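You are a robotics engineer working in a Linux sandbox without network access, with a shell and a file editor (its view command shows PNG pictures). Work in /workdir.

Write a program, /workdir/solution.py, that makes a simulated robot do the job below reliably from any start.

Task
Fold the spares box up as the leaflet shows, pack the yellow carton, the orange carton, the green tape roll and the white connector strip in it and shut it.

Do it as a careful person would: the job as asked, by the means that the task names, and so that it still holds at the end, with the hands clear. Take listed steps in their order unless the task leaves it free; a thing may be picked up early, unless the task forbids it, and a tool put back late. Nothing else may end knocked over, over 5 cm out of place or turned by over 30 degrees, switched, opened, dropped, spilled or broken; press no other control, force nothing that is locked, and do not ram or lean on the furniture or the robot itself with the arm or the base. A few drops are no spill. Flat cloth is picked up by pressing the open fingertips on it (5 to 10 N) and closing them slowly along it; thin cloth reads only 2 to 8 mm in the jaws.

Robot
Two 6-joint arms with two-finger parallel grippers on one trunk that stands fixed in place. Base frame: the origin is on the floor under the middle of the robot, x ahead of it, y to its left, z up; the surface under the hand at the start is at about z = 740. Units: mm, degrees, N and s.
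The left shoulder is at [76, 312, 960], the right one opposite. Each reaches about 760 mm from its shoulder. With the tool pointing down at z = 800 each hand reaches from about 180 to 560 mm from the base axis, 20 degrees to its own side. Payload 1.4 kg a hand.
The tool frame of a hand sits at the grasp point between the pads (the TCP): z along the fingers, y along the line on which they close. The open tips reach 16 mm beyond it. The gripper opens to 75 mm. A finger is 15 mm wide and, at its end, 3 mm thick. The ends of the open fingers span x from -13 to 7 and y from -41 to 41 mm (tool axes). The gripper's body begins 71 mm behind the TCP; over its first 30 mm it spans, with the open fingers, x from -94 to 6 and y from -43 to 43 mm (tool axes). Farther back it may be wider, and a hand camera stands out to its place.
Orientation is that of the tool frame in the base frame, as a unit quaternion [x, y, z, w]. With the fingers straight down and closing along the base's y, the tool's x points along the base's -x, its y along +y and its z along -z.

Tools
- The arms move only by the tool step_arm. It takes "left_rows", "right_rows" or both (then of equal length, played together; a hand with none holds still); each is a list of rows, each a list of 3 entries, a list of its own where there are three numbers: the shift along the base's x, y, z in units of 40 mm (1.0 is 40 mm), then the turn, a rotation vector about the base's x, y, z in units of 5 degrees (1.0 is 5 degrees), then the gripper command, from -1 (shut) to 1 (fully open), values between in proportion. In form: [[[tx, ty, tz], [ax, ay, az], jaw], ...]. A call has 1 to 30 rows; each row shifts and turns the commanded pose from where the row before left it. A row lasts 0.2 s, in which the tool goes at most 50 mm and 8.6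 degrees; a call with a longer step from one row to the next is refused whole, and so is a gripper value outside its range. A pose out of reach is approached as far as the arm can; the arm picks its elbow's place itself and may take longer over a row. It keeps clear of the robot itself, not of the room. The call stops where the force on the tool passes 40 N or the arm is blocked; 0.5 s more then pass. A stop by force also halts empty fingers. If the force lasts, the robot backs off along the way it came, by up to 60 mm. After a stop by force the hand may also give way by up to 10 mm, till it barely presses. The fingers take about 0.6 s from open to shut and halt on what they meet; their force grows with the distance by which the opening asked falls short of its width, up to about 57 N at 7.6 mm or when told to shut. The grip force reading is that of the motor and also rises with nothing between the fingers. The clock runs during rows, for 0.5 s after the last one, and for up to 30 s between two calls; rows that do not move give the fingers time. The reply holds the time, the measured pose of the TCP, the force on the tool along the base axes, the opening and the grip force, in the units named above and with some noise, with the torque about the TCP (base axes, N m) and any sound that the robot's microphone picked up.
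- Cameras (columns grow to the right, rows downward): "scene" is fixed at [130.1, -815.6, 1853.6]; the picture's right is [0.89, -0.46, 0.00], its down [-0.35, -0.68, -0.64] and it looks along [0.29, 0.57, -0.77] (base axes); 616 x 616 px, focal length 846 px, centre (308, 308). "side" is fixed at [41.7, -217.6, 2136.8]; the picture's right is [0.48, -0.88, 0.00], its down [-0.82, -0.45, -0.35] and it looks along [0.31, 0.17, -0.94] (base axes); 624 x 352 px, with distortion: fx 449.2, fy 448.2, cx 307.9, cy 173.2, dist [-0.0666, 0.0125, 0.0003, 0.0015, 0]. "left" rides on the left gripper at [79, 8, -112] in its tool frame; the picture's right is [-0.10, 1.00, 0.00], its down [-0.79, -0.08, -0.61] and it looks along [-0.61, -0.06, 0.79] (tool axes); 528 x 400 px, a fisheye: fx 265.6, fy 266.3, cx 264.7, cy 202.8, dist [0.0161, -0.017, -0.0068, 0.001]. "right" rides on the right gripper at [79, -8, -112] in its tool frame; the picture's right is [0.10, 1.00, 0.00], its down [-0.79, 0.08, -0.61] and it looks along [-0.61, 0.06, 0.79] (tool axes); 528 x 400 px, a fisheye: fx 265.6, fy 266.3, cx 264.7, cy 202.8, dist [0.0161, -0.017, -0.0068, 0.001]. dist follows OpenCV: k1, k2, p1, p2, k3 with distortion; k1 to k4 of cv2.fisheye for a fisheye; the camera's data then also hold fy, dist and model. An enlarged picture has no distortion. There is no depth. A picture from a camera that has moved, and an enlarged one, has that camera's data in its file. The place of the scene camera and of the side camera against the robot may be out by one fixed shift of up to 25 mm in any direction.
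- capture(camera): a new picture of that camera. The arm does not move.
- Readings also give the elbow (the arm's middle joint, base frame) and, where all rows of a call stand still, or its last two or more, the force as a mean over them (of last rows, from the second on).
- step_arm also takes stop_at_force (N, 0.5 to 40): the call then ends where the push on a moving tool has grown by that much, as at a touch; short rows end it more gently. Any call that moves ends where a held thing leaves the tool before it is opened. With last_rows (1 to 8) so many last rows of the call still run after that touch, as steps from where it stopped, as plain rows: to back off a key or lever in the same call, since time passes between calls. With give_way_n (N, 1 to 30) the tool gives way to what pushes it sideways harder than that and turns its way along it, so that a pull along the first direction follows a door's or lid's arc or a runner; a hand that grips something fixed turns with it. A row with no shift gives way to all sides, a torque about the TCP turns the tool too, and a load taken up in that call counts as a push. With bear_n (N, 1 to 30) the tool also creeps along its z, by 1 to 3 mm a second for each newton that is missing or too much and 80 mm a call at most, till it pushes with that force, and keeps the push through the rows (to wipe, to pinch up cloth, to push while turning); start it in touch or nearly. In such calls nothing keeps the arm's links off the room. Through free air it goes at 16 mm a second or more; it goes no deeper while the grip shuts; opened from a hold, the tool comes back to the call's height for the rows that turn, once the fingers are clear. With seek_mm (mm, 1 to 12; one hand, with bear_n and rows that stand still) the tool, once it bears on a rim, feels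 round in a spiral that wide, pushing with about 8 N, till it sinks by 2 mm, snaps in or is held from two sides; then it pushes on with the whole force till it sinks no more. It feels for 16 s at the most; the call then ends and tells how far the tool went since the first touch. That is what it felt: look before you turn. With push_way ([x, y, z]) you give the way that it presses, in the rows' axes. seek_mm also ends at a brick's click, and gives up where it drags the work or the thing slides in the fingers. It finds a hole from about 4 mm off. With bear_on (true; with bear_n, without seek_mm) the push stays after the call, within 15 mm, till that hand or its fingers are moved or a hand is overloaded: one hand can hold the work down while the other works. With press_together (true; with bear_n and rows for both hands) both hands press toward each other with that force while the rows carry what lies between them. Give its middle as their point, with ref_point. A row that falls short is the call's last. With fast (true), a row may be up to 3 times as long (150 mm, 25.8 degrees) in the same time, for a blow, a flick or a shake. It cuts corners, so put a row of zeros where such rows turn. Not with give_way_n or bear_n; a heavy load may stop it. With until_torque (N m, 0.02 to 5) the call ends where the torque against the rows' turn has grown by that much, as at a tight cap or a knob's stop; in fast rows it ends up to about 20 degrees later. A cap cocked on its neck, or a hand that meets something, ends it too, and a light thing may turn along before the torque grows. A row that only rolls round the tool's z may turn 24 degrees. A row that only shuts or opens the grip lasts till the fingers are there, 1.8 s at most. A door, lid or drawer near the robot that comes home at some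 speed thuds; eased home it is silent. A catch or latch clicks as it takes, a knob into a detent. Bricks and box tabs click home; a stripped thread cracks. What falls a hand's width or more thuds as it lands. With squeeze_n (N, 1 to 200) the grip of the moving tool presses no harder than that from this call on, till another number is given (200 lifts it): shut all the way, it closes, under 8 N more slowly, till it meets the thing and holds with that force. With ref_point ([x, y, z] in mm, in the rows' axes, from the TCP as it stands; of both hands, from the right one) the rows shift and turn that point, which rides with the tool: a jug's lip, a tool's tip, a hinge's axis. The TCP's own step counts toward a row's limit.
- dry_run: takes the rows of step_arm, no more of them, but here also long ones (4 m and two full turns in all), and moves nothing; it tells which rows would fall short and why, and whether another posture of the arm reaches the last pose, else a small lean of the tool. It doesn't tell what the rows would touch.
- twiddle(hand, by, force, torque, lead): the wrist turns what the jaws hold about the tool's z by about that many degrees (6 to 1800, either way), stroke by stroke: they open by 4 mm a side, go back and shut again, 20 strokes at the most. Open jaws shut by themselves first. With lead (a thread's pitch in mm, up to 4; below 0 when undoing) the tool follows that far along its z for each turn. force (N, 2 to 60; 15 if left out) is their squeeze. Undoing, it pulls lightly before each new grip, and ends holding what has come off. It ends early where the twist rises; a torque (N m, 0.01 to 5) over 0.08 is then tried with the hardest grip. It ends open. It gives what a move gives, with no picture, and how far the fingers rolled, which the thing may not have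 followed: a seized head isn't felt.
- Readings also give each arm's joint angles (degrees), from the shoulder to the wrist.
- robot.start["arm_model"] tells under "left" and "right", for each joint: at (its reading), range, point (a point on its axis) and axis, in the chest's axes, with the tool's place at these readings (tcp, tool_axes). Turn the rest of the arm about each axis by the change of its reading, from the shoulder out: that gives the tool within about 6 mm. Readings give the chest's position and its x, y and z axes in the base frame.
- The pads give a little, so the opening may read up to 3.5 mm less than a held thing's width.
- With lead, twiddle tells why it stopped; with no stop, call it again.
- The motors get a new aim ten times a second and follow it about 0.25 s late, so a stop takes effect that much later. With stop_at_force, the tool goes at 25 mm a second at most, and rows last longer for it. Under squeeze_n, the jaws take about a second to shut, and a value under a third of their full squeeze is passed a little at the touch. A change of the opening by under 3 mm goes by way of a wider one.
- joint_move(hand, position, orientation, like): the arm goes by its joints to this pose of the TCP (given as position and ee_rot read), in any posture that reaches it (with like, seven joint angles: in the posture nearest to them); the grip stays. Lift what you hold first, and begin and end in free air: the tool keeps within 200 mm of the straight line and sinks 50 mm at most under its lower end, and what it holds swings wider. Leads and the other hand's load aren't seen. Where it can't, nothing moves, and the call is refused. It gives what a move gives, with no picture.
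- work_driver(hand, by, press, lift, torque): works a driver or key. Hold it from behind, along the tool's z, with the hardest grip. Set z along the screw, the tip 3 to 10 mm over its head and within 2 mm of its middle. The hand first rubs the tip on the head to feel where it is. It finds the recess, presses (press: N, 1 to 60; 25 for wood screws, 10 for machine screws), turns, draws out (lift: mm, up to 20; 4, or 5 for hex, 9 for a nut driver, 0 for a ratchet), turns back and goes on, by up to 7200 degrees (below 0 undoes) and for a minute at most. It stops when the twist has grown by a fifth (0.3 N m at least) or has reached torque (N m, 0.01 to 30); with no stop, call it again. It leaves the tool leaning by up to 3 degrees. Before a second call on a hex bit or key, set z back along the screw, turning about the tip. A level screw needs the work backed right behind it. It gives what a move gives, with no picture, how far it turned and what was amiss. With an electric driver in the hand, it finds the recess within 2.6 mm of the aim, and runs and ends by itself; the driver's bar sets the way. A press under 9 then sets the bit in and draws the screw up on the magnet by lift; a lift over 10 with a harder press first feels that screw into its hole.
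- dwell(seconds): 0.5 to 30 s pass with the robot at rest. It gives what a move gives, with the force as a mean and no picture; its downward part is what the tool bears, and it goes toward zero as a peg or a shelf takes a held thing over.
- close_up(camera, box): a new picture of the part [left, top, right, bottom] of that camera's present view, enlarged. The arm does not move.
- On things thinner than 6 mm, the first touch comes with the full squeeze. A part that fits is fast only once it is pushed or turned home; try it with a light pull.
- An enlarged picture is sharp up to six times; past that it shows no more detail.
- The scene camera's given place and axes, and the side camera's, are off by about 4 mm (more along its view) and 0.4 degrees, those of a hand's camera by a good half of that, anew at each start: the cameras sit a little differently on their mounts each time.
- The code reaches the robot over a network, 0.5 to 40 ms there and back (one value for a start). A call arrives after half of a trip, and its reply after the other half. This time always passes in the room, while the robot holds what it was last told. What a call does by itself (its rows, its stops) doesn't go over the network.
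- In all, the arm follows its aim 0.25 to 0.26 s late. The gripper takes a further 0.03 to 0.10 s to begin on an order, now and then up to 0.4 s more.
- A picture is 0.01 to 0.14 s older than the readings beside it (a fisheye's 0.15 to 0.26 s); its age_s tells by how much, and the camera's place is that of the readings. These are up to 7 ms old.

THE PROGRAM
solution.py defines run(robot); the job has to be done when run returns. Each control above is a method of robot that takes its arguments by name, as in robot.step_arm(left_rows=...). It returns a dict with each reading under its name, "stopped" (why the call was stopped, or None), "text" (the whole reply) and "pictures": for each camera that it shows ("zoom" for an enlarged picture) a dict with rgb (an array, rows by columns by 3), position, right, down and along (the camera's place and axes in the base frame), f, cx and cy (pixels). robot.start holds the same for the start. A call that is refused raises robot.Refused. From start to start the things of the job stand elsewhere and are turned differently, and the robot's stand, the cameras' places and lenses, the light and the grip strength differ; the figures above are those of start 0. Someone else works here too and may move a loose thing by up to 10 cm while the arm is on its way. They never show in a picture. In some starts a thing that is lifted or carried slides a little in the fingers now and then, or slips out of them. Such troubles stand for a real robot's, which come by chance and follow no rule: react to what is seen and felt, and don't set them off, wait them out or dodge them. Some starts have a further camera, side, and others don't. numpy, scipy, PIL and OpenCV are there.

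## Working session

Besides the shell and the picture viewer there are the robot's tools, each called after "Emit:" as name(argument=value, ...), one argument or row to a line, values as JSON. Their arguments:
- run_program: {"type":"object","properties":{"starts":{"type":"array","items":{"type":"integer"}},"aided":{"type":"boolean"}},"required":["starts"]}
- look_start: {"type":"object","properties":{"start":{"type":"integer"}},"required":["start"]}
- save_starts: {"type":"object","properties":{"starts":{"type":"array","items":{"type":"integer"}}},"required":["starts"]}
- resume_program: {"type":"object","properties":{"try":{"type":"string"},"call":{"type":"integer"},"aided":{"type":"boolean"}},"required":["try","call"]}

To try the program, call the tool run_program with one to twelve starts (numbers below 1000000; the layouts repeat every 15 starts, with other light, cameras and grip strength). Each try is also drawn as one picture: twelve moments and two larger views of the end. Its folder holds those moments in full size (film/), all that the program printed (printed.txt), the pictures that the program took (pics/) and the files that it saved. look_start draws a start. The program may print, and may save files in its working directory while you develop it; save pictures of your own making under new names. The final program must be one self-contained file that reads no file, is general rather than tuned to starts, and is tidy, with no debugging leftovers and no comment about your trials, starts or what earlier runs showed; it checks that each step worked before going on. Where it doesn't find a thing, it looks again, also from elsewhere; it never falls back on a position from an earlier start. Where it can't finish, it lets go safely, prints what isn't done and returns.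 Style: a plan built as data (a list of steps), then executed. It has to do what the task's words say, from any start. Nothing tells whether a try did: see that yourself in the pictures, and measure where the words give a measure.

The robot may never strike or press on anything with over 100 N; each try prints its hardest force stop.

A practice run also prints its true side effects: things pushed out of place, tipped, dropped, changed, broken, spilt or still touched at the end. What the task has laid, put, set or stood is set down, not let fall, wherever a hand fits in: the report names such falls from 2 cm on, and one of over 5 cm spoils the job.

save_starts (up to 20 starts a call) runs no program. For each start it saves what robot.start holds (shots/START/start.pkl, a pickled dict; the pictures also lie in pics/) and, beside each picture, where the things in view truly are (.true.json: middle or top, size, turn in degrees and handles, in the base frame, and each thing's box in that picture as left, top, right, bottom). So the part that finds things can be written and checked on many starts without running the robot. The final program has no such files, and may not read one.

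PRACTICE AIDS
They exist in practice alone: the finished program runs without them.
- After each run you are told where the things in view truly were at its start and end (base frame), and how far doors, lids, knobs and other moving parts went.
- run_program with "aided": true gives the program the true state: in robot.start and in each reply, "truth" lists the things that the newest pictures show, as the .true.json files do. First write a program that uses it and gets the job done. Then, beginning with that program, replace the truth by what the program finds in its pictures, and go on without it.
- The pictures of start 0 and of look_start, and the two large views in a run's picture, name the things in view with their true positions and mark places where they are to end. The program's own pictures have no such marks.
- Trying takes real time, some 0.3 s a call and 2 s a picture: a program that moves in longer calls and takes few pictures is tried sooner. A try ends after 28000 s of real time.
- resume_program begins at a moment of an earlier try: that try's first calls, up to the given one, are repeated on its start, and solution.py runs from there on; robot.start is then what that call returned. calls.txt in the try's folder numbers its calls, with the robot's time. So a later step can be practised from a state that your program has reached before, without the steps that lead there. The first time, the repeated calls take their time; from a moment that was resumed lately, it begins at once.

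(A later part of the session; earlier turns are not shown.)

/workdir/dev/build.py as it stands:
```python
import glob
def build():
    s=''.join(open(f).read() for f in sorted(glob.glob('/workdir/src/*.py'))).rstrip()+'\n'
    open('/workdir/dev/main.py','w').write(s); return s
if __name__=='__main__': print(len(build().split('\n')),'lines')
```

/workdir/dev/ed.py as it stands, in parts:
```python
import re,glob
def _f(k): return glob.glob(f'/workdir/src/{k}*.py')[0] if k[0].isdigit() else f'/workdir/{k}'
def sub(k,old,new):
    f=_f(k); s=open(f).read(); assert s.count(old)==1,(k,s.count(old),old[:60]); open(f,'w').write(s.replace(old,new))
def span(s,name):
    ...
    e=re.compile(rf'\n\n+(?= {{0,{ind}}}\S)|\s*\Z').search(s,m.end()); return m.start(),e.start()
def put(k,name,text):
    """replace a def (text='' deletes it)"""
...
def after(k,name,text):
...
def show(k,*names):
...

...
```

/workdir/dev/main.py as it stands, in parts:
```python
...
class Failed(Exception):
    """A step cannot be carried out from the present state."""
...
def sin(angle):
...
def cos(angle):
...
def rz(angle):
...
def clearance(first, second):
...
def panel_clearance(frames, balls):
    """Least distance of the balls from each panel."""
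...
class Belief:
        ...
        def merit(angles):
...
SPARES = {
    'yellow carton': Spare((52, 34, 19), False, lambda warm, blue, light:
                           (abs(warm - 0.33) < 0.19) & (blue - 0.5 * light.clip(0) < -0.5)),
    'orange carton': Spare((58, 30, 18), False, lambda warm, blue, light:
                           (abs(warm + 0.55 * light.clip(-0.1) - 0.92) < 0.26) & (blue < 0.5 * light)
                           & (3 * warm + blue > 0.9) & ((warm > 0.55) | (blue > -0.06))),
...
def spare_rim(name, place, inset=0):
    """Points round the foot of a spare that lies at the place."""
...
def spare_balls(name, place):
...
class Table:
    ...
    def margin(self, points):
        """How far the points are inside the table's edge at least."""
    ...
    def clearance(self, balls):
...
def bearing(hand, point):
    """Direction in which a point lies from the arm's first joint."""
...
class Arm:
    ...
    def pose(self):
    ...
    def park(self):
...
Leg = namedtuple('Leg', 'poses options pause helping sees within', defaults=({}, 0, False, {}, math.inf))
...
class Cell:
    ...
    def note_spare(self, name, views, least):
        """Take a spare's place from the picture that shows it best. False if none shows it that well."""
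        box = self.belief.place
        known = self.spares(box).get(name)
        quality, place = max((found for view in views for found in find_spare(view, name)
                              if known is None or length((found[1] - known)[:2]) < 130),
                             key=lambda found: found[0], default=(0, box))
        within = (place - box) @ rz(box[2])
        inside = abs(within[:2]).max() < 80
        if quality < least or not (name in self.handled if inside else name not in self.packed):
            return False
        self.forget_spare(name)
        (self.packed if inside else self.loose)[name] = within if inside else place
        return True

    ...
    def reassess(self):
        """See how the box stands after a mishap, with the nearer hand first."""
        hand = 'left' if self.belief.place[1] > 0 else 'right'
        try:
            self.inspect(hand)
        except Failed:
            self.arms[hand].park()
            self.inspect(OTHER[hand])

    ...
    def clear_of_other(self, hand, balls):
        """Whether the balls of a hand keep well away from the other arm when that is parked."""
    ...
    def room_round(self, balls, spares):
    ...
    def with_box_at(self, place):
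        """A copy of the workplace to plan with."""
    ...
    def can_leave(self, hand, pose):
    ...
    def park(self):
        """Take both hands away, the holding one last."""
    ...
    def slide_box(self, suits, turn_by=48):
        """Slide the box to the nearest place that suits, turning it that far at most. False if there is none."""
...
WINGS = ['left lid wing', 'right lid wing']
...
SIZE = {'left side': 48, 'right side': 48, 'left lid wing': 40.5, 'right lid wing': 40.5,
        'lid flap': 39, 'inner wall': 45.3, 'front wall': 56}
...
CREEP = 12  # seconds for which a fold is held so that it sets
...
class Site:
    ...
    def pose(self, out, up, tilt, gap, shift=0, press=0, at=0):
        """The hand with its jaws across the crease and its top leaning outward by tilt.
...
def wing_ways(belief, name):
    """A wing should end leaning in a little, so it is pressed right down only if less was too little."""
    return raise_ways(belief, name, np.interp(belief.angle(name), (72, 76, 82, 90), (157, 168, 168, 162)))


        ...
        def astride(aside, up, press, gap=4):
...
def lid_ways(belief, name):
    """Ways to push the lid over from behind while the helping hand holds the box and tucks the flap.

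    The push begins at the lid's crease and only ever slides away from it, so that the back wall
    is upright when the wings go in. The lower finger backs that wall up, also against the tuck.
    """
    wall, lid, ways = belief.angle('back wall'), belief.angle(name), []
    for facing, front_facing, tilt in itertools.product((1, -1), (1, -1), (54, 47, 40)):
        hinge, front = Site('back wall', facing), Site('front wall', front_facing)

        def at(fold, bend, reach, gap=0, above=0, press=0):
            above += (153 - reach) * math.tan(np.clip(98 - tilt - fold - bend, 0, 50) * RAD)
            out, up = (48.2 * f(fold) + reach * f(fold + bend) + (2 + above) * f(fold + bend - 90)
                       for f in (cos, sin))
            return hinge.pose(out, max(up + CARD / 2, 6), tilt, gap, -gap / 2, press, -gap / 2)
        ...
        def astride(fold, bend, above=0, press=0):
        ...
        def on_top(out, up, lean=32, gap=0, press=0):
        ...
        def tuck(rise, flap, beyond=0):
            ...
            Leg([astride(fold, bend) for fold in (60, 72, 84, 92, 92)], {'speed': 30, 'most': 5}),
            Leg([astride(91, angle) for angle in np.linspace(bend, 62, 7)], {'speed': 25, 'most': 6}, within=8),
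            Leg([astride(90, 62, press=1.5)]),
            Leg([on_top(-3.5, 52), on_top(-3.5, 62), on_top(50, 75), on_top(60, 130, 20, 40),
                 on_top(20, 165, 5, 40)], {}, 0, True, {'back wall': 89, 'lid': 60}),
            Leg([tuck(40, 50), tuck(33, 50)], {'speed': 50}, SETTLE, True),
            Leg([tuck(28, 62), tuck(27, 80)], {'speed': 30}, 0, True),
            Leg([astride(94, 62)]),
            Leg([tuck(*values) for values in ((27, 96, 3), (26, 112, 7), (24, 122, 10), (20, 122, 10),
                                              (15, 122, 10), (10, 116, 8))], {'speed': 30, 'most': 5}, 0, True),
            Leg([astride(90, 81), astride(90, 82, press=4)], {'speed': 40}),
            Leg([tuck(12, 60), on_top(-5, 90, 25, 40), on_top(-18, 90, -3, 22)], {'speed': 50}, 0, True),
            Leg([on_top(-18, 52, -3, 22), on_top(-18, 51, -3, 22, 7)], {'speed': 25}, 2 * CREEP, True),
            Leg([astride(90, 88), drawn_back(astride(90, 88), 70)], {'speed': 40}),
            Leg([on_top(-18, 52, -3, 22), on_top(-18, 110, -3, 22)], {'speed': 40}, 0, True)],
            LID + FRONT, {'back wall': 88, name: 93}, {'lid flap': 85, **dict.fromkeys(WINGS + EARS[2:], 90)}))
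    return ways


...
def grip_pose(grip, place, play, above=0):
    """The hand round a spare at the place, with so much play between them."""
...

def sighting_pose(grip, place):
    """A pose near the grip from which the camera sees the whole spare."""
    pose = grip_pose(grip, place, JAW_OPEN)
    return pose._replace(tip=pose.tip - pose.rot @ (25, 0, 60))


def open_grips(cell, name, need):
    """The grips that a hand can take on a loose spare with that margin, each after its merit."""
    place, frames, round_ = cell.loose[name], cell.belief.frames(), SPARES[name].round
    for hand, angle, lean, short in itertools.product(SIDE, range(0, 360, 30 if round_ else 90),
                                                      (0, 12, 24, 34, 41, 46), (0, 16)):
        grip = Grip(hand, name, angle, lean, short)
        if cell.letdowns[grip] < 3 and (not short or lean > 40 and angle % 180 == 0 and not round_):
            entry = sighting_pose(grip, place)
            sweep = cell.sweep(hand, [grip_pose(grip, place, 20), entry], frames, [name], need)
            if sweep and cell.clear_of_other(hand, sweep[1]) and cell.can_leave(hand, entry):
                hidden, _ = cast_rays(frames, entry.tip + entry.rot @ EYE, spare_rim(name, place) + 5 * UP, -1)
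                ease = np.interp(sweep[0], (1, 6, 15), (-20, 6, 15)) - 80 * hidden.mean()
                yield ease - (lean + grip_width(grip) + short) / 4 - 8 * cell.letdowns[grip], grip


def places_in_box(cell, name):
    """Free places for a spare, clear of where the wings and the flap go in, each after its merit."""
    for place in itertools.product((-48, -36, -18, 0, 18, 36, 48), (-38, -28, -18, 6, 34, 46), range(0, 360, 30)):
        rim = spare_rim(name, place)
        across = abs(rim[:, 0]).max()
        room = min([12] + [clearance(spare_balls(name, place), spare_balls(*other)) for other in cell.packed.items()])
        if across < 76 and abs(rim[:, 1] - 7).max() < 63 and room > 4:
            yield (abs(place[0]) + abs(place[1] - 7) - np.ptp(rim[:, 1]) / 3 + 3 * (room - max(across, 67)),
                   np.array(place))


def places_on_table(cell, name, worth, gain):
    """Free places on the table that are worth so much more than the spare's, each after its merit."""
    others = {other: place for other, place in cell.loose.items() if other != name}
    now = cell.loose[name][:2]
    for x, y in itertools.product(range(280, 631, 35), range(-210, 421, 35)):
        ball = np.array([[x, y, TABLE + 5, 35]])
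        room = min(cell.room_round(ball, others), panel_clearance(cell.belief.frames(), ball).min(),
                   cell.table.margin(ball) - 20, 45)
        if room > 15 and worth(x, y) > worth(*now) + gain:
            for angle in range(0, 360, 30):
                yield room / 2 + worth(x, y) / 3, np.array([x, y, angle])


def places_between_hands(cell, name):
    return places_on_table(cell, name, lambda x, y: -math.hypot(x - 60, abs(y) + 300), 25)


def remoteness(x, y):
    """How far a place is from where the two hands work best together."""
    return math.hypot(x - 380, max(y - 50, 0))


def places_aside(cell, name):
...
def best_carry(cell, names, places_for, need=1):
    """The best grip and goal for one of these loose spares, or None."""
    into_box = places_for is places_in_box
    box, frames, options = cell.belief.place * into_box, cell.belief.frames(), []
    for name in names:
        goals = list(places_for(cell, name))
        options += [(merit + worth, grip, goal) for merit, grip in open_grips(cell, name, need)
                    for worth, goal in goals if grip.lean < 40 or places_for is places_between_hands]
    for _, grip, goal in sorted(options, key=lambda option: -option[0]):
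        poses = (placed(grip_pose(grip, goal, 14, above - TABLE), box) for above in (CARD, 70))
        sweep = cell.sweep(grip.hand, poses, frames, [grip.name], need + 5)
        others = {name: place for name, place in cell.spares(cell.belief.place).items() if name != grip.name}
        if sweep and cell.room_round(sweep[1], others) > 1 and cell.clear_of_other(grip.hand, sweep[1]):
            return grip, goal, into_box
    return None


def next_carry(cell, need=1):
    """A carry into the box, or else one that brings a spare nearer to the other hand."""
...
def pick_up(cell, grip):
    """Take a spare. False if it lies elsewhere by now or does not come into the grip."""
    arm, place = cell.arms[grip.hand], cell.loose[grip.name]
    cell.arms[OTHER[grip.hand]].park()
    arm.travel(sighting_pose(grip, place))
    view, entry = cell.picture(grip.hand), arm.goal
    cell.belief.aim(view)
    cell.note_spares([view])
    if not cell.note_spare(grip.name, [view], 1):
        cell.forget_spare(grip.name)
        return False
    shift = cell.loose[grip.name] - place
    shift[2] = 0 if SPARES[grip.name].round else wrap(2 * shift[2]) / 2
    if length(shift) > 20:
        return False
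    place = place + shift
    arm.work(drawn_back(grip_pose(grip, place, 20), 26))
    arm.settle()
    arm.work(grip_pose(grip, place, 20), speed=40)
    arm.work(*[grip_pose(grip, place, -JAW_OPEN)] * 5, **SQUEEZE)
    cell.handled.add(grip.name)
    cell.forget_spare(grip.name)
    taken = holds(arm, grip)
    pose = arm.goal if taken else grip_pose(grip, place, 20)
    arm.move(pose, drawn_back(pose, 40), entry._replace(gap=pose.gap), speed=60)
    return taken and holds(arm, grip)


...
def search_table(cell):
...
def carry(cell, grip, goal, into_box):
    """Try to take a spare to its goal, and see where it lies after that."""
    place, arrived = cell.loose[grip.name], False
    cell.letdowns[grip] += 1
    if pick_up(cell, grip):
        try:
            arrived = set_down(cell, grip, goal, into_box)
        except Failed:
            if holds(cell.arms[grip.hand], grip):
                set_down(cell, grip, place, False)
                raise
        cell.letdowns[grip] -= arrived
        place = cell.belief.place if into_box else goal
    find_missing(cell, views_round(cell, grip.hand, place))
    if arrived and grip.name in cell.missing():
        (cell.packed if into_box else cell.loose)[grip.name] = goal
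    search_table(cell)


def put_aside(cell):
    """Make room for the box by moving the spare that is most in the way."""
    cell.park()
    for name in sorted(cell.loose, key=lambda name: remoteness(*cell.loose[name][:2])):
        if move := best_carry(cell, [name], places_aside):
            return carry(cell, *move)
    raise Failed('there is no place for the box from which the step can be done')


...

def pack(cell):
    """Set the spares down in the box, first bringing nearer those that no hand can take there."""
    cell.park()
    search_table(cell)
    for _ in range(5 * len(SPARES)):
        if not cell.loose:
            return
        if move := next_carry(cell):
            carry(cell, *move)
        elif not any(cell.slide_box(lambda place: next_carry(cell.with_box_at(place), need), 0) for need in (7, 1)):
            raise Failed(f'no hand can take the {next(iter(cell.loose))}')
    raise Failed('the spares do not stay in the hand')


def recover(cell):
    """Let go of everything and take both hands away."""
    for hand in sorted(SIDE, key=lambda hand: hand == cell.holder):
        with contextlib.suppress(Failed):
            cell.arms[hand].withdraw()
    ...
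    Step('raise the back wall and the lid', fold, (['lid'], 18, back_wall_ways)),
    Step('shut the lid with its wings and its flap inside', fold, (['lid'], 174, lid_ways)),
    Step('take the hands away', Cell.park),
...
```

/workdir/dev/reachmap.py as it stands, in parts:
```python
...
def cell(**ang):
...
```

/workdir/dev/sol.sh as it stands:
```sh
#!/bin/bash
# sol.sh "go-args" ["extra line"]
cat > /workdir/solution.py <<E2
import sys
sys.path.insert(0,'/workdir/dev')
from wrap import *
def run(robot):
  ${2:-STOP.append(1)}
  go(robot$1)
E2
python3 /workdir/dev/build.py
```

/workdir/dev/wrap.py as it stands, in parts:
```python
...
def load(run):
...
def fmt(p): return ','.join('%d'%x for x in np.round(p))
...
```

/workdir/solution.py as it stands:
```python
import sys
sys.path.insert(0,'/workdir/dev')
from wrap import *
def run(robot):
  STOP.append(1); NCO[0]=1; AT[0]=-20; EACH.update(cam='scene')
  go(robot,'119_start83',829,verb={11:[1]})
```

```bash
cd /workdir/dev && python3 - <<'EOF'
from ed import *
sub('70',"""            Leg([tuck(*values) for values in ((27, 96, 3), (26, 112, 7), (24, 122, 10), (20, 122, 10),
                                              (15, 122, 10), (10, 116, 8))], {'speed': 30, 'most': 5}, 0, True),
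            Leg([astride(90, 81), astride(90, 82, press=4)], {'speed': 40}),
            Leg([tuck(12, 60), on_top(-5, 90, 25, 40), on_top(-18, 90, -3, 22)], {'speed': 50}, 0, True),
            Leg([on_top(-18, 52, -3, 22), on_top(-18, 51, -3, 22, 7)], {'speed': 25}, 2 * CREEP, True),
""","""            Leg([tuck(*values) for values in ((27, 96, 3), (26, 112, 7), (24, 122, 10), (20, 122, 10),
                                              (15, 122, 10), (10, 116, 8))], {'speed': 30, 'most': 5}, 0, True),
            Leg([astride(90, 81), astride(90, 82, press=4)], {'speed': 40}),
            Leg([front.pose(out, 50, lean, 40, 20, 2) for out, lean in ((-23, 24), (-19, 13))],
                {'speed': 30, 'most': 3}, 0, True),
            Leg([on_top(-22, 58, 3, 40), on_top(-18, 64, -3, 22)], {'speed': 40}, 0, True),
            Leg([on_top(-18, 52, -3, 22), on_top(-18, 51, -3, 22, 7)], {'speed': 25}, 2 * CREEP, True),
""")
sub('70',"""    is upright when the wings go in. The lower finger backs that wall up, also against the tuck.
""","""    is upright when the wings go in. The lower finger backs that wall up, also against the tuck.
    The helping hand rolls its inner finger down on the lid before its outer one frees the flap.
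""")
sub('70',"np.interp(belief.angle(name), (72, 76, 82, 90), (157, 168, 168, 162))","np.interp(belief.angle(name), (78, 82, 89), (157, 162, 158))")
sub('70','so it is pressed right down only if less was too little','so it is pressed further down only if less was too little')
sub('80',"(['lid'], 174, lid_ways)","(['lid'], 177, lid_ways)")
put('80','pack','''
def pack(cell):
    """Set the spares down in the box, first bringing nearer those that no hand can take there.

    One that has come to lie in the way of a wing or the flap is set down anew.
    """
    cell.park()
    search_table(cell)
    for _ in range(5 * len(SPARES)):
        strays = [name for name, place in cell.packed.items() if leeway(cell.belief, name, place) < 0]
        if move := best_carry(cell, strays, places_in_box) or next_carry(cell):
            carry(cell, *move)
        elif not cell.loose:
            return
        elif not any(cell.slide_box(lambda place: next_carry(cell.with_box_at(place), need), 0) for need in (7, 1)):
            raise Failed(f'no hand can take the {next(iter(cell.loose))}')
    raise Failed('the spares do not stay in the hand')
''')
put('75','places_in_box','''
def leeway(belief, name, place):
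    """How far a spare at that place in the box is from the back wall and from where wings and flap go in."""
    u, v, _ = spare_rim(name, place).T
    left, right = (75 - SIZE[wing] * sin(max(belief.angle(wing) - 90, 0)) for wing in WINGS)
    return np.min([u + left, right - u, v + 63, 82 - v])


def places_in_box(cell, name):
    """Free places for a spare, each after its merit. The spares have most room if they lie like a pinwheel."""
    others = [spare_balls(other, place) for other, place in cell.packed.items() if other != name]
    for place in itertools.product((-40, -28, -14, 0, 14, 28, 40), (-30, -18, -4, 10, 24, 38, 50), range(0, 360, 30)):
        u, v, angle = np.subtract(place, (0, 10, 0))
        free = leeway(cell.belief, name, place)
        room = min([14] + [clearance(spare_balls(name, place), balls) for balls in others])
        if min(free, room) > 4:
            lengthwise = SPARES[name].round or abs(cos(angle) if u * v > 0 else sin(angle))
            yield (abs(u) + abs(v)) / 2 + 15 * lengthwise + 2 * room + 3 * min(free, 15), np.array(place)
''')
sub('75','''    """The grips that a hand can take on a loose spare with that margin, each after its merit."""
    place, frames, round_ = cell.loose[name], cell.belief.frames(), SPARES[name].round
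''','''    """The grips that a hand can take on a spare with that margin, each after its merit."""
    others, frames, round_ = cell.spares(), cell.belief.frames(), SPARES[name].round
    place = others.pop(name)
''')
sub('75',"""            sweep = cell.sweep(hand, [grip_pose(grip, place, 20), entry], frames, [name], need)
            if sweep and cell.clear_of_other(hand, sweep[1]) and cell.can_leave(hand, entry):
""","""            sweep = sweep_with_spare(cell, grip, [grip_pose(grip, place, 20), entry], need)
            if sweep and cell.can_leave(hand, entry):
""")
sub('75',"""    others, frames, round_ = cell.spares(), cell.belief.frames(), SPARES[name].round
    place = others.pop(name)
""","""    place, frames, round_ = cell.spares()[name], cell.belief.frames(), SPARES[name].round
""")
sub('75',"sweep = sweep_with_spare(cell, grip, [grip_pose(grip, place, 20), entry], need)","margin = grip_margin(cell, grip, [grip_pose(grip, place, 20), entry], frames, need)")
sub('75',"if sweep and cell.can_leave(hand, entry):","if margin and cell.can_leave(hand, entry):")
sub('75',"np.interp(sweep[0], (1, 6, 15)","np.interp(margin, (1, 6, 15)")
after('75','sighting_pose','''
def grip_margin(cell, grip, poses, frames, need):
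    """Least margin of the gripping arm in the poses, or None if it comes too near anything."""
    sweep = cell.sweep(grip.hand, poses, frames, [grip.name], need)
    others = {name: place for name, place in cell.spares().items() if name != grip.name}
    if sweep and cell.room_round(sweep[1], others) > 1 and cell.clear_of_other(grip.hand, sweep[1]):
        return sweep[0]
    return None
''')
sub('75',"""        sweep = cell.sweep(grip.hand, poses, frames, [grip.name], need + 5)
        others = {name: place for name, place in cell.spares(cell.belief.place).items() if name != grip.name}
        if sweep and cell.room_round(sweep[1], others) > 1 and cell.clear_of_other(grip.hand, sweep[1]):
""","""        if grip_margin(cell, grip, poses, frames, need + 5):
""")
sub('75','for one of these loose spares','for one of these spares')
sub('75',"arm, place = cell.arms[grip.hand], cell.loose[grip.name]","arm, place = cell.arms[grip.hand], cell.spares()[grip.name]")
sub('75',"shift = cell.loose[grip.name] - place","shift = cell.spares()[grip.name] - place")
sub('75',"place, arrived = cell.loose[grip.name], False","place, arrived = cell.spares()[grip.name], False")
sub('60',"known = self.spares(box).get(name)","known = self.spares().get(name)")
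put('60','spares','''
    def spares(self):
        """The places of all spares, loose or packed."""
        box = self.belief.place
        return {**self.loose, **{name: box + rz(box[2]) @ place for name, place in self.packed.items()}}
''')
EOF
grep -n 'spares(' ../src/*; python3 build.py; cat mock.py; cat mockall.sh
```

```text
../src/60_cell.py:56:        known = self.spares().get(name)
../src/60_cell.py:68:    def note_spares(self, views):
../src/60_cell.py:75:    def account_for_spares(self):
../src/60_cell.py:88:            self.note_spares([view])
../src/60_cell.py:109:        self.note_spares(views)
../src/60_cell.py:110:        self.account_for_spares()
../src/60_cell.py:181:    def spares(self):
../src/75_pack.py:31:    others = {name: place for name, place in cell.spares().items() if name != grip.name}
../src/75_pack.py:39:    place, frames, round_ = cell.spares()[name], cell.belief.frames(), SPARES[name].round
../src/75_pack.py:125:    arm, place = cell.arms[grip.hand], cell.spares()[grip.name]
../src/75_pack.py:130:    cell.note_spares([view])
../src/75_pack.py:134:    shift = cell.spares()[grip.name] - place
../src/75_pack.py:184:        cell.note_spares([view])
../src/75_pack.py:189:    cell.account_for_spares()
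../src/75_pack.py:194:    place, arrived = cell.spares()[grip.name], False
2158 lines
import sys,os,json,glob,runpy; sys.path.insert(0,'/workdir/dev')
import build; build.build()
import wrap as W
from wrap import *
W.MOCK.append(1)
class Mock:
    class Refused(Exception): pass
    def __init__(s,st):
        s.start=pickle.load(open(f'/workdir/shots/{st}/start.pkl','rb')); T={}
        for f in glob.glob(f'/workdir/shots/{st}/pics/*.true.json'):
            for t in json.load(open(f))['things']: T[t['name']]=t
        s.start['truth']=list(T.values())
    def step_arm(s,**k):
        r=dict(stopped=None,text='time')
        for h,a in s.cell.arms.items():
            q=inverse(h,a.goal.tip,a.goal.rot)[0]; q=q-s.cell.belief.joint_error(h,forward(h,q),a.way); c=forward(h,q)
            r.update({h+'_joint angles':np.insert(q,2,0),h+'_position':c.tip-c.rot@TIP,h+'_finger_gap':a.goal.gap or s.zero,h+'_force':[0,0,0],h+'_gripper_force':0})
        return r
    zero=50
    def dwell(s,**k): return s.step_arm()
    def capture(s,camera): return dict(s.step_arm(),pictures=s.start['pictures'])
_ns=Cell.note_spares
def survey(c):
    f=f'/tmp/mock/s{ST}.pkl'
    if not os.path.exists(f):
        run=[r for r in sorted(glob.glob('/workdir/runs/*_start*')) if int(r.split('start')[-1])%15==ST and os.path.basename(r)>'084'][0]
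        V=[View(l['pic'],l['hand'],l['motors'],l['way']) for l in load(os.path.basename(run))[:10]]; W.MOCK.clear(); c.belief=find_blank(V); W.MOCK.append(1); _ns(c,V)
        pickle.dump((c.belief,c.loose,Table(V,rim_points(c.belief.frames())+[spare_rim(*s) for s in c.loose.items()])),open(f,'wb'))
    c.park(); c.belief,c.loose,c.table=pickle.load(open(f,'rb')); print(fmt(c.belief.place),end=' ')
PLAN[0]=PLAN[0]._replace(action=survey)
def ns(c,V):
    for n,(p,box) in SIM.items():
        if n not in c.spares(np.zeros(3)): (c.packed if box else c.loose)[n]=p
Cell.note_spares=ns; _n1=Cell.note_spare; Cell.note_spare=lambda c,n,V,q:_n1(c,n,V,q) if len(V)>1 else True; main.holds=lambda *a:True
_fs=Cell.forget_spare
def fs(c,n):
    if n in c.loose: SIM[n]=(c.loose[n],False)
    _fs(c,n)
Cell.forget_spare=fs
os.makedirs('/tmp/mock',exist_ok=True); os.chdir('/tmp/mock')
if __name__=='__main__':
  for a in sys.argv[1:]:
    ST=int(a.strip('p'))%15; SIM.clear(); print('L%d'%ST,end=' ')
    c=go(Mock(ST)) if 'p' in a else runpy.run_path('/workdir/solution.py')['run'](Mock(ST)); print('END')
    if c: c.robot=None; pickle.dump(c,open(f'/tmp/mock/end{ST}.pkl','wb'))
#!/bin/bash
# mockall.sh "layouts A" "layouts B"
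export OMP_NUM_THREADS=1 OPENBLAS_NUM_THREADS=1; cd /workdir/dev; python3 build.py
python3 mock.py $(for i in $1; do echo p$i; done) > /tmp/m1.txt 2>&1 & sleep 1; python3 mock.py $(for i in $2; do echo p$i; done) > /tmp/m2.txt 2>&1; wait
cat /tmp/m1.txt /tmp/m2.txt | sed -E 's/\[[lr] [a-z]+ m-?[0-9]+( held)?\] /./g; s/ -> box [-0-9,]+//g; s/ m[0-9]+\]/]/g; s/ [0-4]s\|/|/g; s/ pick//g; s/ s0\]/]/g' | cut -c1-700
```

```bash
cd /workdir/dev; sed -i 's/c.spares(np.zeros(3))/c.spares()/' mock.py; sed -i 's# s/ -> box \[-0-9,\]+//g;##' mockall.sh; time ./mockall.sh "0 1 2 3 4 5 6 7" "8 9 10 11 12 13 14" | sed -E 's/\|0.*\|8( [0-9]+s)?\|/ /'
```

```text
2158 lines
L0 483,-186,19   [l white t0 l24] -> box -40,38,270 [r yello t0 l34] -> box -28,-30,0 [l orang t270 l34] -> box 28,38,0 [l green t120 l46] -> table 315,175,150 [r green t330 l34] -> box 40,-30,330 |9| [r slide 382,-156,3] .|10| .|11| |12| END
L1 449,-326,18   [r white t0 l34] -> box 40,-18,90 [r orang t90 l34] -> box 28,50,0 [r green t0 l34] -> box -28,-18,0 [l yello t270 l46] -> table 280,70,0 [r slide 408,-296,2] [l yello t270 l0] -> table 280,35,0 [r slide 428,-296,2] [l yello t270 l0] -> table 280,0,0 
FAILED at 429 no hand can take the yellow carton
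END
L2 474,-231,-4   [r green t0 l24] -> box -28,-18,0 [l yello t90 l0] -> table 315,70,300 [r yello t180 l0] -> box 40,-18,270 [l orang t0 l24] -> table 315,70,60 [r orang t0 l12] -> box 28,38,0 [l white t0 l46 s16] -> table 315,70,240 [r white t180 l12] -> box -40,38,90 |9| [r slide 394,-140,12] .|10 19s| .|11| |12| END
L3 496,-94,149   [l yello t0 l0] -> box -28,-30,180 [l orang t180 l12] -> box 40,-18,270 [l white t180 l34] -> box -40,38,270 [l green t180 l0] -> box 40,50,60 |9| .|10| .|11| |12| END
L4 506,-162,167   [l orang t0 l0] -> box 40,-18,90 [l yello t0 l12] -> box -28,-30,180 [l green t120 l24] -> box -28,38,0 [r slide 425,17,191] [r white t0 l41 s16] -> table 385,175,30 [l white t0 l0] -> box 28,38,210 |9| .|10| [l slide 425,17,183] .|11| |12| END
L5 469,-289,-7   [r green t210 l0] -> box -28,-18,150 [l yello t0 l0] -> table 350,70,0 [r yello t0 l12] -> box 40,-18,90 [l white t0 l24] -> table 350,70,0 [r white t0 l12] -> box 28,38,0 [l orang t270 l34] -> table 350,70,0 [r orang t0 l12] -> box -40,38,90 |9| [r slide 369,-169,-7] .|10 20s| .|11| |12| END
L6 518,-147,34   [l orang t180 l34] -> box -40,38,90 [l green t150 l0] -> table 385,210,90 [r green t330 l34] -> box 28,-18,0 [l white t270 l24] -> table 385,210,0 [r white t90 l34] -> box 28,50,0 [r slide 497,-147,18] [l yello t180 l24] -> table 385,210,60 [r yello t0 l34] -> box -28,-30,0 |9| [r slide 457,-87,10] .|10| [r slide 457,-87,2] .|11| |12| END
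L7 490,-251,-21   [r green t0 l24] -> box -28,-18,0 [l white t180 l34] -> table 385,35,60 [r white t0 l12] -> box 40,-18,90 [l yello t180 l24] -> table 385,35,60 [r yello t90 l0] -> box 28,50,180 [l orang t0 l41] -> table 385,35,0 [r orang t0 l12] -> box -40,38,90 |9| [r slide 430,-101,2] .|10 10s| .|11| |12| END
L8 457,-311,-15   [r yello t0 l12] -> box -40,38,90 [l white t0 l0] -> table 280,0,60 [r white t0 l0] -> box 40,-18,90 [l orang t0 l46] -> table 280,0,240 [r orang t180 l0] -> box -28,-30,180 [l green t150 l34] -> table 280,0,60 [r green t30 l0] -> box 28,50,240 |9| [r slide 337,-190,-14] .|10 29s| .|11| |12| END
L9 428,-272,-21   [r white t0 l24] -> box 40,-18,90 [r green t0 l0] -> box -28,-18,0 [l orang t180 l0] -> table 280,0,60 [r orang t90 l12] -> box 28,50,180 [l yello t0 l12] -> table 280,0,210 [r slide 367,-211,-12] [l yello t0 l24] -> box -40,38,270 |9 11s| [r slide 347,-181,-12] .|10| .|11| |12| END
L10 406,-264,-1   [r white t0 l34] -> box 40,-18,90 [r yello t0 l24] -> box -40,38,90 [r orang t270 l34] -> box -28,-30,0 [r green t330 l34] -> box 28,50,60 |9| [r slide 345,-173,-1] .|10 22s| .|11| |12| END
L11 436,-387,-20   [r orang t0 l12] -> box -40,38,90 [r yello t180 l12] -> box -28,-30,180 [r green t210 l34] -> box 28,38,60 [l white t0 l41] -> table 315,0,240 [r white t180 l0] -> box 40,-18,270 |9| [r slide 355,-177,-4] .|10 30s| .|11| |12| END
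L12 471,-152,-15   [l white t0 l12] -> box -40,38,270 [l yello t270 l24] -> box 28,50,0 [l green t120 l34] -> box 28,-18,180 [l orang t180 l24] -> box -28,-30,150 |9| .|10| .|11| |12| END
L13 412,-58,-159   [l orang t0 l0] -> box 40,-18,90 [l yello t0 l0] -> box -28,-30,180 [l white t180 l34] -> box -40,38,270 [l green t270 l0] -> box 40,50,330 |9| .|10| .|11| |12| END
L14 443,-265,-14   [r yello t180 l0] -> box -40,38,90 [r green t180 l34] -> box 28,-18,90 [l white t0 l12] -> table 350,105,0 [r white t0 l12] -> box 28,38,0 [l orang t180 l46 s16] -> table 350,105,60 [r orang t0 l12] -> box -28,-30,0 |9| [r slide 402,-144,1] .|10 15s| .|11| |12| END
real	3m6.695s
user	5m51.347s
sys	0m0.749s
```

```bash
cd /workdir/dev && export OMP_NUM_THREADS=1 OPENBLAS_NUM_THREADS=1 && python3 - <<'EOF'
from wrap import *
c=pickle.load(open('/tmp/mock/end1.pkl','rb'))
n='yellow carton'; print(c.loose,c.belief.place)
print([(round(m),g[0][0],g[2:]) for m,g in open_grips(c,n,1)])
print(sorted([(round(m),fmt(p)) for m,p in places_in_box(c,n)])[::-1])
EOF
```

```text
{'yellow carton': array([280.,   0.,   0.])} [ 428.9 -296.5    2.4]
[(2, 'l', (270, 0, 0)), (-1, 'l', (270, 12, 0)), (-4, 'l', (270, 24, 0)), (-6, 'l', (270, 34, 0)), (-8, 'l', (270, 41, 0)), (-10, 'l', (270, 46, 0)), (2, 'r', (90, 0, 0)), (-1, 'r', (90, 12, 0)), (-4, 'r', (90, 24, 0)), (-6, 'r', (90, 34, 0)), (-8, 'r', (90, 41, 0)), (-11, 'r', (90, 46, 0))]
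[(107, '-40,38,90'), (107, '-40,38,270'), (101, '-40,50,90'), (101, '-40,50,270'), (101, '-28,38,90'), (101, '-28,38,270'), (90, '-28,38,300'), (90, '-28,38,120'), (87, '-28,50,90'), (87, '-28,50,270'), (83, '-40,50,180'), (83, '-40,50,0'), (77, '-40,38,180'), (77, '-40,38,0')]
```

```bash
cd /workdir/dev && python3 - <<'EOF'
from ed import *
put('75','places_in_box','''
def places_in_box(cell, name):
    """Free places for a spare, each after its merit. The spares have most room if they lie like a pinwheel."""
    others = [spare_balls(other, place) for other, place in cell.packed.items() if other != name]
    edges = (-66, -58, -45, 0, 45, 58, 66)
    for *corner, angle in itertools.product(edges, edges, range(0, 360, 30)):
        u, v = corner - np.sign(corner) * spare_rim(name, (0, 0, angle)).max(0)[:2]
        place = np.array([u, v + 10, angle])
        free = leeway(cell.belief, name, place)
        room = min([14] + [clearance(spare_balls(name, place), balls) for balls in others])
        if min(free, room) > 4:
            lengthwise = SPARES[name].round or abs(cos(angle) if u * v > 0 else sin(angle))
            yield (abs(u) + abs(v)) / 2 + 15 * lengthwise + 2 * room + 3 * min(free, 14), place
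''')
put('75','places_on_table','''
def places_on_table(cell, name, worth, gain):
    """Free places on the table that are worth so much more than the spare's, each after its merit."""
    others = {other: place for other, place in cell.loose.items() if other != name}
    least = worth(*cell.loose[name]) + gain
    for x, y in itertools.product(range(280, 631, 35), range(-210, 421, 35)):
        ball = np.array([[x, y, TABLE + 5, 35]])
        room = min(cell.room_round(ball, others), panel_clearance(cell.belief.frames(), ball).min(),
                   cell.table.margin(ball) - 20, 45)
        for angle in range(0, 360, 30) if room > 15 else ():
            if worth(x, y, angle) > least:
                yield room / 2 + worth(x, y, angle) / 3, np.array([x, y, angle])
''')
put('75','places_between_hands','''
def places_between_hands(cell, name):
    """Places nearer to the farther hand, best with the spare pointing at the hand beside the box."""
    def handiness(x, y, angle):
        pointing = SPARES[name].round or abs(cos(angle - bearing(cell.nearer_hand(), (x, y))))
        return 70 * pointing - math.hypot(x - 60, abs(y) + 300)

    return places_on_table(cell, name, handiness, 25)
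''')
sub('75',"def remoteness(x, y):","def remoteness(x, y, _angle):")
sub('75',"remoteness(*cell.loose[name][:2])","remoteness(*cell.loose[name])")
sub('60',"""        hand = 'left' if self.belief.place[1] > 0 else 'right'
""","""        hand = self.nearer_hand()
""")
after('60','inspect','''
    def nearer_hand(self):
        return 'left' if self.belief.place[1] > 0 else 'right'
''')
EOF
time ./mockall.sh "0 1 2 3 4 5 6 7" "8 9 10 11 12 13 14" | sed -E 's/\|0.*\|8( [0-9]+s)?\|/ /'
```

```text
2168 lines
L0 483,-186,19   [l white t0 l24] -> box -48,38,270 [r yello t0 l34] -> box -32,-31,0 [l orang t270 l34] -> box 29,40,0 [l green t120 l46] -> table 315,175,150 [r green t300 l24] -> box 35,-25,60 |9| [r slide 382,-156,3] .|10| .|11| |12| END
L1 449,-326,18   [r white t0 l34] -> box 48,-18,90 [r green t330 l34] -> box -35,-25,300 [r orang t90 l34] -> box 29,53,0 [l yello t270 l46] -> table 315,70,30 [r yello t0 l12] -> box -41,42,270 |9| [r slide 348,-176,-5] .|10 20s| .|11| |12| END
L2 474,-231,-4   [r green t0 l24] -> box -35,-25,60 [l yello t90 l0] -> table 350,105,240 [r yello t270 l0] -> box 32,51,0 [l orang t0 l24] -> table 315,70,60 [r orang t0 l12] -> box 43,-19,90 [l white t0 l46 s16] -> table 315,70,240 [r white t180 l12] -> box -48,38,90 |9| [r slide 394,-140,12] .|10 20s| .|11| |12| END
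L3 496,-94,149   [l yello t0 l0] -> box 41,-22,90 [l orang t180 l12] -> box -29,-33,0 [l white t180 l34] -> box -48,38,270 [l green t150 l0] -> box 35,45,60 |9| .|10| .|11| |12| END
L4 506,-162,167   [l orang t0 l0] -> box 43,-19,90 [l yello t0 l12] -> box -32,-31,180 [l green t150 l24] -> box -35,45,300 [r slide 425,17,191] [r white t0 l41 s16] -> table 385,175,30 [l white t0 l0] -> box 27,44,210 |9| .|10| [l slide 425,17,183] .|11| |12| END
L5 469,-289,-7   [r green t210 l0] -> box -35,-25,240 [l yello t0 l0] -> table 350,70,60 [r yello t0 l12] -> box -41,42,270 [l white t0 l24] -> table 350,70,60 [r white t0 l12] -> box 48,-18,90 [l orang t270 l34] -> table 350,70,60 [r orang t90 l0] -> box 29,53,180 |9| [r slide 369,-169,-7] .|10 21s| .|11| |12| END
L6 518,-147,34   [l orang t180 l34] -> box -43,39,90 [l green t300 l34] -> box 0,45,30 [l white t270 l24] -> table 385,210,60 [r white t0 l34] -> box -28,-38,0 [r slide 497,-147,18] [l yello t180 l24] -> table 385,210,60 [r yello t0 l34] -> box 41,-22,270 |9| [r slide 457,-87,10] .|10| [r slide 457,-87,2] .|11| |12| END
L7 490,-251,-21   [r green t0 l24] -> box -35,-25,60 [l white t180 l34] -> table 385,35,60 [r white t0 l12] -> box 48,-18,90 [l yello t180 l24] -> table 385,35,60 [r yello t0 l12] -> box -41,42,270 [l orang t0 l41] -> table 385,35,240 [r orang t180 l12] -> box 29,40,180 |9| [r slide 430,-101,2] .|10 14s| .|11| |12| END
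L8 457,-311,-15   [r yello t0 l12] -> box -32,-31,0 [l white t0 l0] -> table 280,0,60 [r white t0 l0] -> box -48,38,270 [l orang t0 l46] -> table 280,0,240 [r orang t180 l0] -> box 43,-19,270 [l green t150 l34] -> table 280,0,60 [r green t30 l0] -> box 35,45,240 |9| [r slide 337,-190,-14] .|10 33s| .|11| |12| END
L9 428,-272,-21   [r white t0 l24] -> box -48,38,90 [r green t330 l0] -> box 35,45,300 [l orang t180 l0] -> table 280,0,60 [r orang t0 l0] -> box -29,-33,0 [l yello t0 l12] -> table 280,0,240 [r yello t180 l0] -> box 41,-22,270 |9| [r slide 347,-181,-12] .|10 20s| .|11| |12| END
L10 406,-264,-1   [r white t0 l34] -> box -48,38,90 [r yello t0 l24] -> box -32,-31,0 [r orang t270 l34] -> box 43,-19,90 [r green t330 l34] -> box 35,45,120 |9| [r slide 345,-173,-1] .|10 25s| .|11| |12| END
L11 436,-387,-20   [r orang t0 l12] -> box -29,-33,0 [r yello t180 l12] -> box -41,42,90 [r green t210 l34] -> box 35,45,240 [l white t0 l41] -> table 315,0,240 [r white t180 l0] -> box 48,-18,270 |9| [r slide 355,-177,-4] .|10 34s| .|11| |12| END
L12 471,-152,-15   [l white t0 l12] -> box -48,38,270 [l orang t180 l24] -> box 29,40,180 [l green t240 l34] -> box 35,-25,60 [l yello t270 l24] -> box -27,-20,30 |9| .|10| .|11| |12| END
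L13 412,-58,-159   [l orang t0 l0] -> box 43,-19,90 [l yello t0 l12] -> box -32,-31,180 [l white t180 l34] -> box -48,38,270 [l green t270 l0] -> box 35,45,330 |9| .|10| .|11| |12| END
L14 443,-265,-14   [r yello t180 l0] -> box -32,-31,180 [r green t210 l34] -> box -35,45,240 [l white t0 l12] -> table 350,105,60 [r white t0 l12] -> box 48,-18,90 [l orang t180 l46 s16] -> table 350,105,60 [r orang t0 l12] -> box 29,40,0 |9| [r slide 402,-144,1] .|10 18s| .|11| |12| END
real	3m28.180s
user	6m18.374s
sys	0m0.774s
```

```bash
cd /workdir/dev; grep 'step 9' ../runs/119_start75/trace.txt; ./sol.sh ",'119_start83',829,verb={11:[1]}" "STOP.append(1); NCO[0]=1"
```

```text
CK 645 step 9
2168 lines
```

Emit:
resume_program(
  try="119_start83",
  call=829,
  aided=true,
)

```text
start 83: the program ran to its end; ended at 2037 s after 61 calls; force stops 0; side effects: none; picture: runs/121_start83/film.png
truly, at the start (base frame, mm): spares box middle [449.0, -314.0, 741.0], turned -15.0 degrees; yellow carton middle [283.0, 121.0, 749.0], turned -126.0 degrees; spares box inside top [449.0, -312.0, 743.0], turned -15.0 degrees; orange carton middle [642.0, 174.0, 749.0], turned -139.0 degrees; green tape roll middle [619.0, 99.0, 749.0], turned -11.0 degrees; white connector strip middle [515.0, 103.0, 748.0], turned 79.0 degrees; coffee grinder middle [445.0, 465.0, 808.0], turned -90.0 degrees; ring burr middle [305.0, 540.0, 752.0], turned -90.0 degrees; spares box left back ear middle [369.0, -184.0, 741.0], turned to 0.0 degrees (shut 90.0, open 0.0); brass thumb nut middle [305.0, 465.0, 747.0], turned -90.0 degrees; spares box left lid wing middle [405.0, -86.0, 741.0], turned to 0.0 degrees (shut 90.0, open 0.0); rusty burr middle [305.0, 375.0,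 755.0], turned -90.0 degrees; spares box left side middle [341.0, -286.0, 741.0], turned to 0.0 degrees (shut 90.0, open 0.0); spares box back wall middle [475.0, -211.0, 741.0], turned to -0.0 degrees (shut 90.0, open 0.0); hopper lid middle [420.0, 625.0, 754.0], turned -90.0 degrees; spares box lid middle [501.0, -114.0, 741.0], turned to 0.0 degrees (shut 90.0, open 0.0)
truly, at the end (base frame, mm): spares box middle [340.0, -175.0, 741.0], turned -4.0 degrees; yellow carton middle [291.0, -206.0, 752.0], turned 175.0 degrees; spares box inside top [340.0, -174.0, 743.0], turned -4.0 degrees; orange carton middle [363.0, -215.0, 752.0], turned -5.0 degrees; white connector strip middle [298.0, -146.0, 751.0], turned -2.0 degrees; spares box wall top middle [335.0, -254.0, 789.0], turned to 91.3 degrees (shut 90.0, open 0.0); rusty burr middle [305.0, 375.0, 755.0], turned -90.0 degrees; new burr middle [350.0, 305.0, 755.0], turned -90.0 degrees; spares box front wall middle [334.0, -257.0, 766.0], turned to 89.4 degrees (shut 90.0, open 0.0); spares box inner wall middle [335.0, -250.0, 766.0], turned to 87.9 degrees (shut 90.0, open 0.0); spares box lid flap middle [335.0, -245.0, 763.0], turned to 84.7 degrees (shut 90.0, open 0.0); spares box lid middle [341.0, -168.0, 786.0], turned to 94.9 degrees (shut 90.0, open 0.0); coffee grinder middle [445.0, 465.0, 808.0], turned -90.0 degrees; spares box left side middle [254.0, -169.0, 766.0], turned to 89.7 degrees (shut 90.0, open 0.0); spares box left lid wing middle [259.0, -165.0, 768.0], turned to 90.2 degrees (shut 90.0, open 0.0); spares box right lid wing middle [423.0, -176.0, 768.0], turned to 89.7 degrees (shut 90.0, open 0.0)
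truly, parts that move: spares box left back ear turns from 90 (shut) to 0 (open) degrees: 0 at the start, 0 to 99.8 on the way, 89.4 at the end; spares box left lid wing turns from 90 (shut) to 0 (open) degrees: 0 at the start, 0 to 91.8 on the way, 90.2 at the end; spares box left side turns from 90 (shut) to 0 (open) degrees: 0 at the start, 0 to 89.7 on the way, 89.7 at the end; spares box back wall turns from 90 (shut) to 0 (open) degrees: -0 at the start, -0 to 90.9 on the way, 87.5 at the end; spares box lid turns from 90 (shut) to 0 (open) degrees: 0 at the start, 0 to 95 on the way, 94.9 at the end; spares box lid flap turns from 90 (shut) to 0 (open) degrees: 59.9 at the start, 59.2 to 111.7 on the way, 84.7 at the end; spares box wall top turns from 90 (shut) to 0 (open) degrees: 92.4 at the start, 91.3 to 92.4 on the way, 91.3 at the end; spares box right lid wing turns from 90 (shut) to 0 (open) degrees: 91.4 at the start, 89.7 to 91.4 on the way, 89.7 at the end
[l bw m27] 886   l g0/44N(-3,-1,-4) l11 lf60 | g0/42N(-4,0,-3) l11 lf60 | g0/42N(-2,3,-4) bw39 l22 | g0/42N(0,0,3)F1,-3,1 bw91 l30 | g23/0N(2,0,-2) bw49 l14 | g22/0N(-2,5,-2)F1,-3,0 bw91 l27 | g74/0N(3,-4,4)F0,-5,-2 bw91 l59 lf59 | g75/1N(4,-3,2) bw91 l60 lf59 | g40/0N(-1,3,1) bw91 l61 lf59 | g40/0N(-3,-2,-2) bw90 l65 lf62 | g74/0N(7,1,3) bw90 l65 lf66 | g40/1N(-1,1,0)F1,5,0 bw87 l86 lf112 | g52/2N(0,4,-1) bw87 l85 lf105 | g40/2N(3,4,2)F0,2,0 bw87 l88 lf90 | g22/0N(-3,1,-3) bw87 l89 lf90 | g22/0N(-4,-1,-7) bw88 l95 lf85 | g52/0N(-1,-1,-6) bw88 l95 lf85 | g22/0N(-3,0,-2) bw88 l95 lf85
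889 seen 352,-177,-4 /340,-175,-4 t0 bw=79/88 l=103/95 lf=85/85 [103.6 104. ]
CK 889 step 11
CK 890 step 12
```

```bash
cd /workdir/dev; ./sol.sh ",'119_start80',698,first=9,verb={11:[1]}" "pass"
```

```text
2168 lines
```

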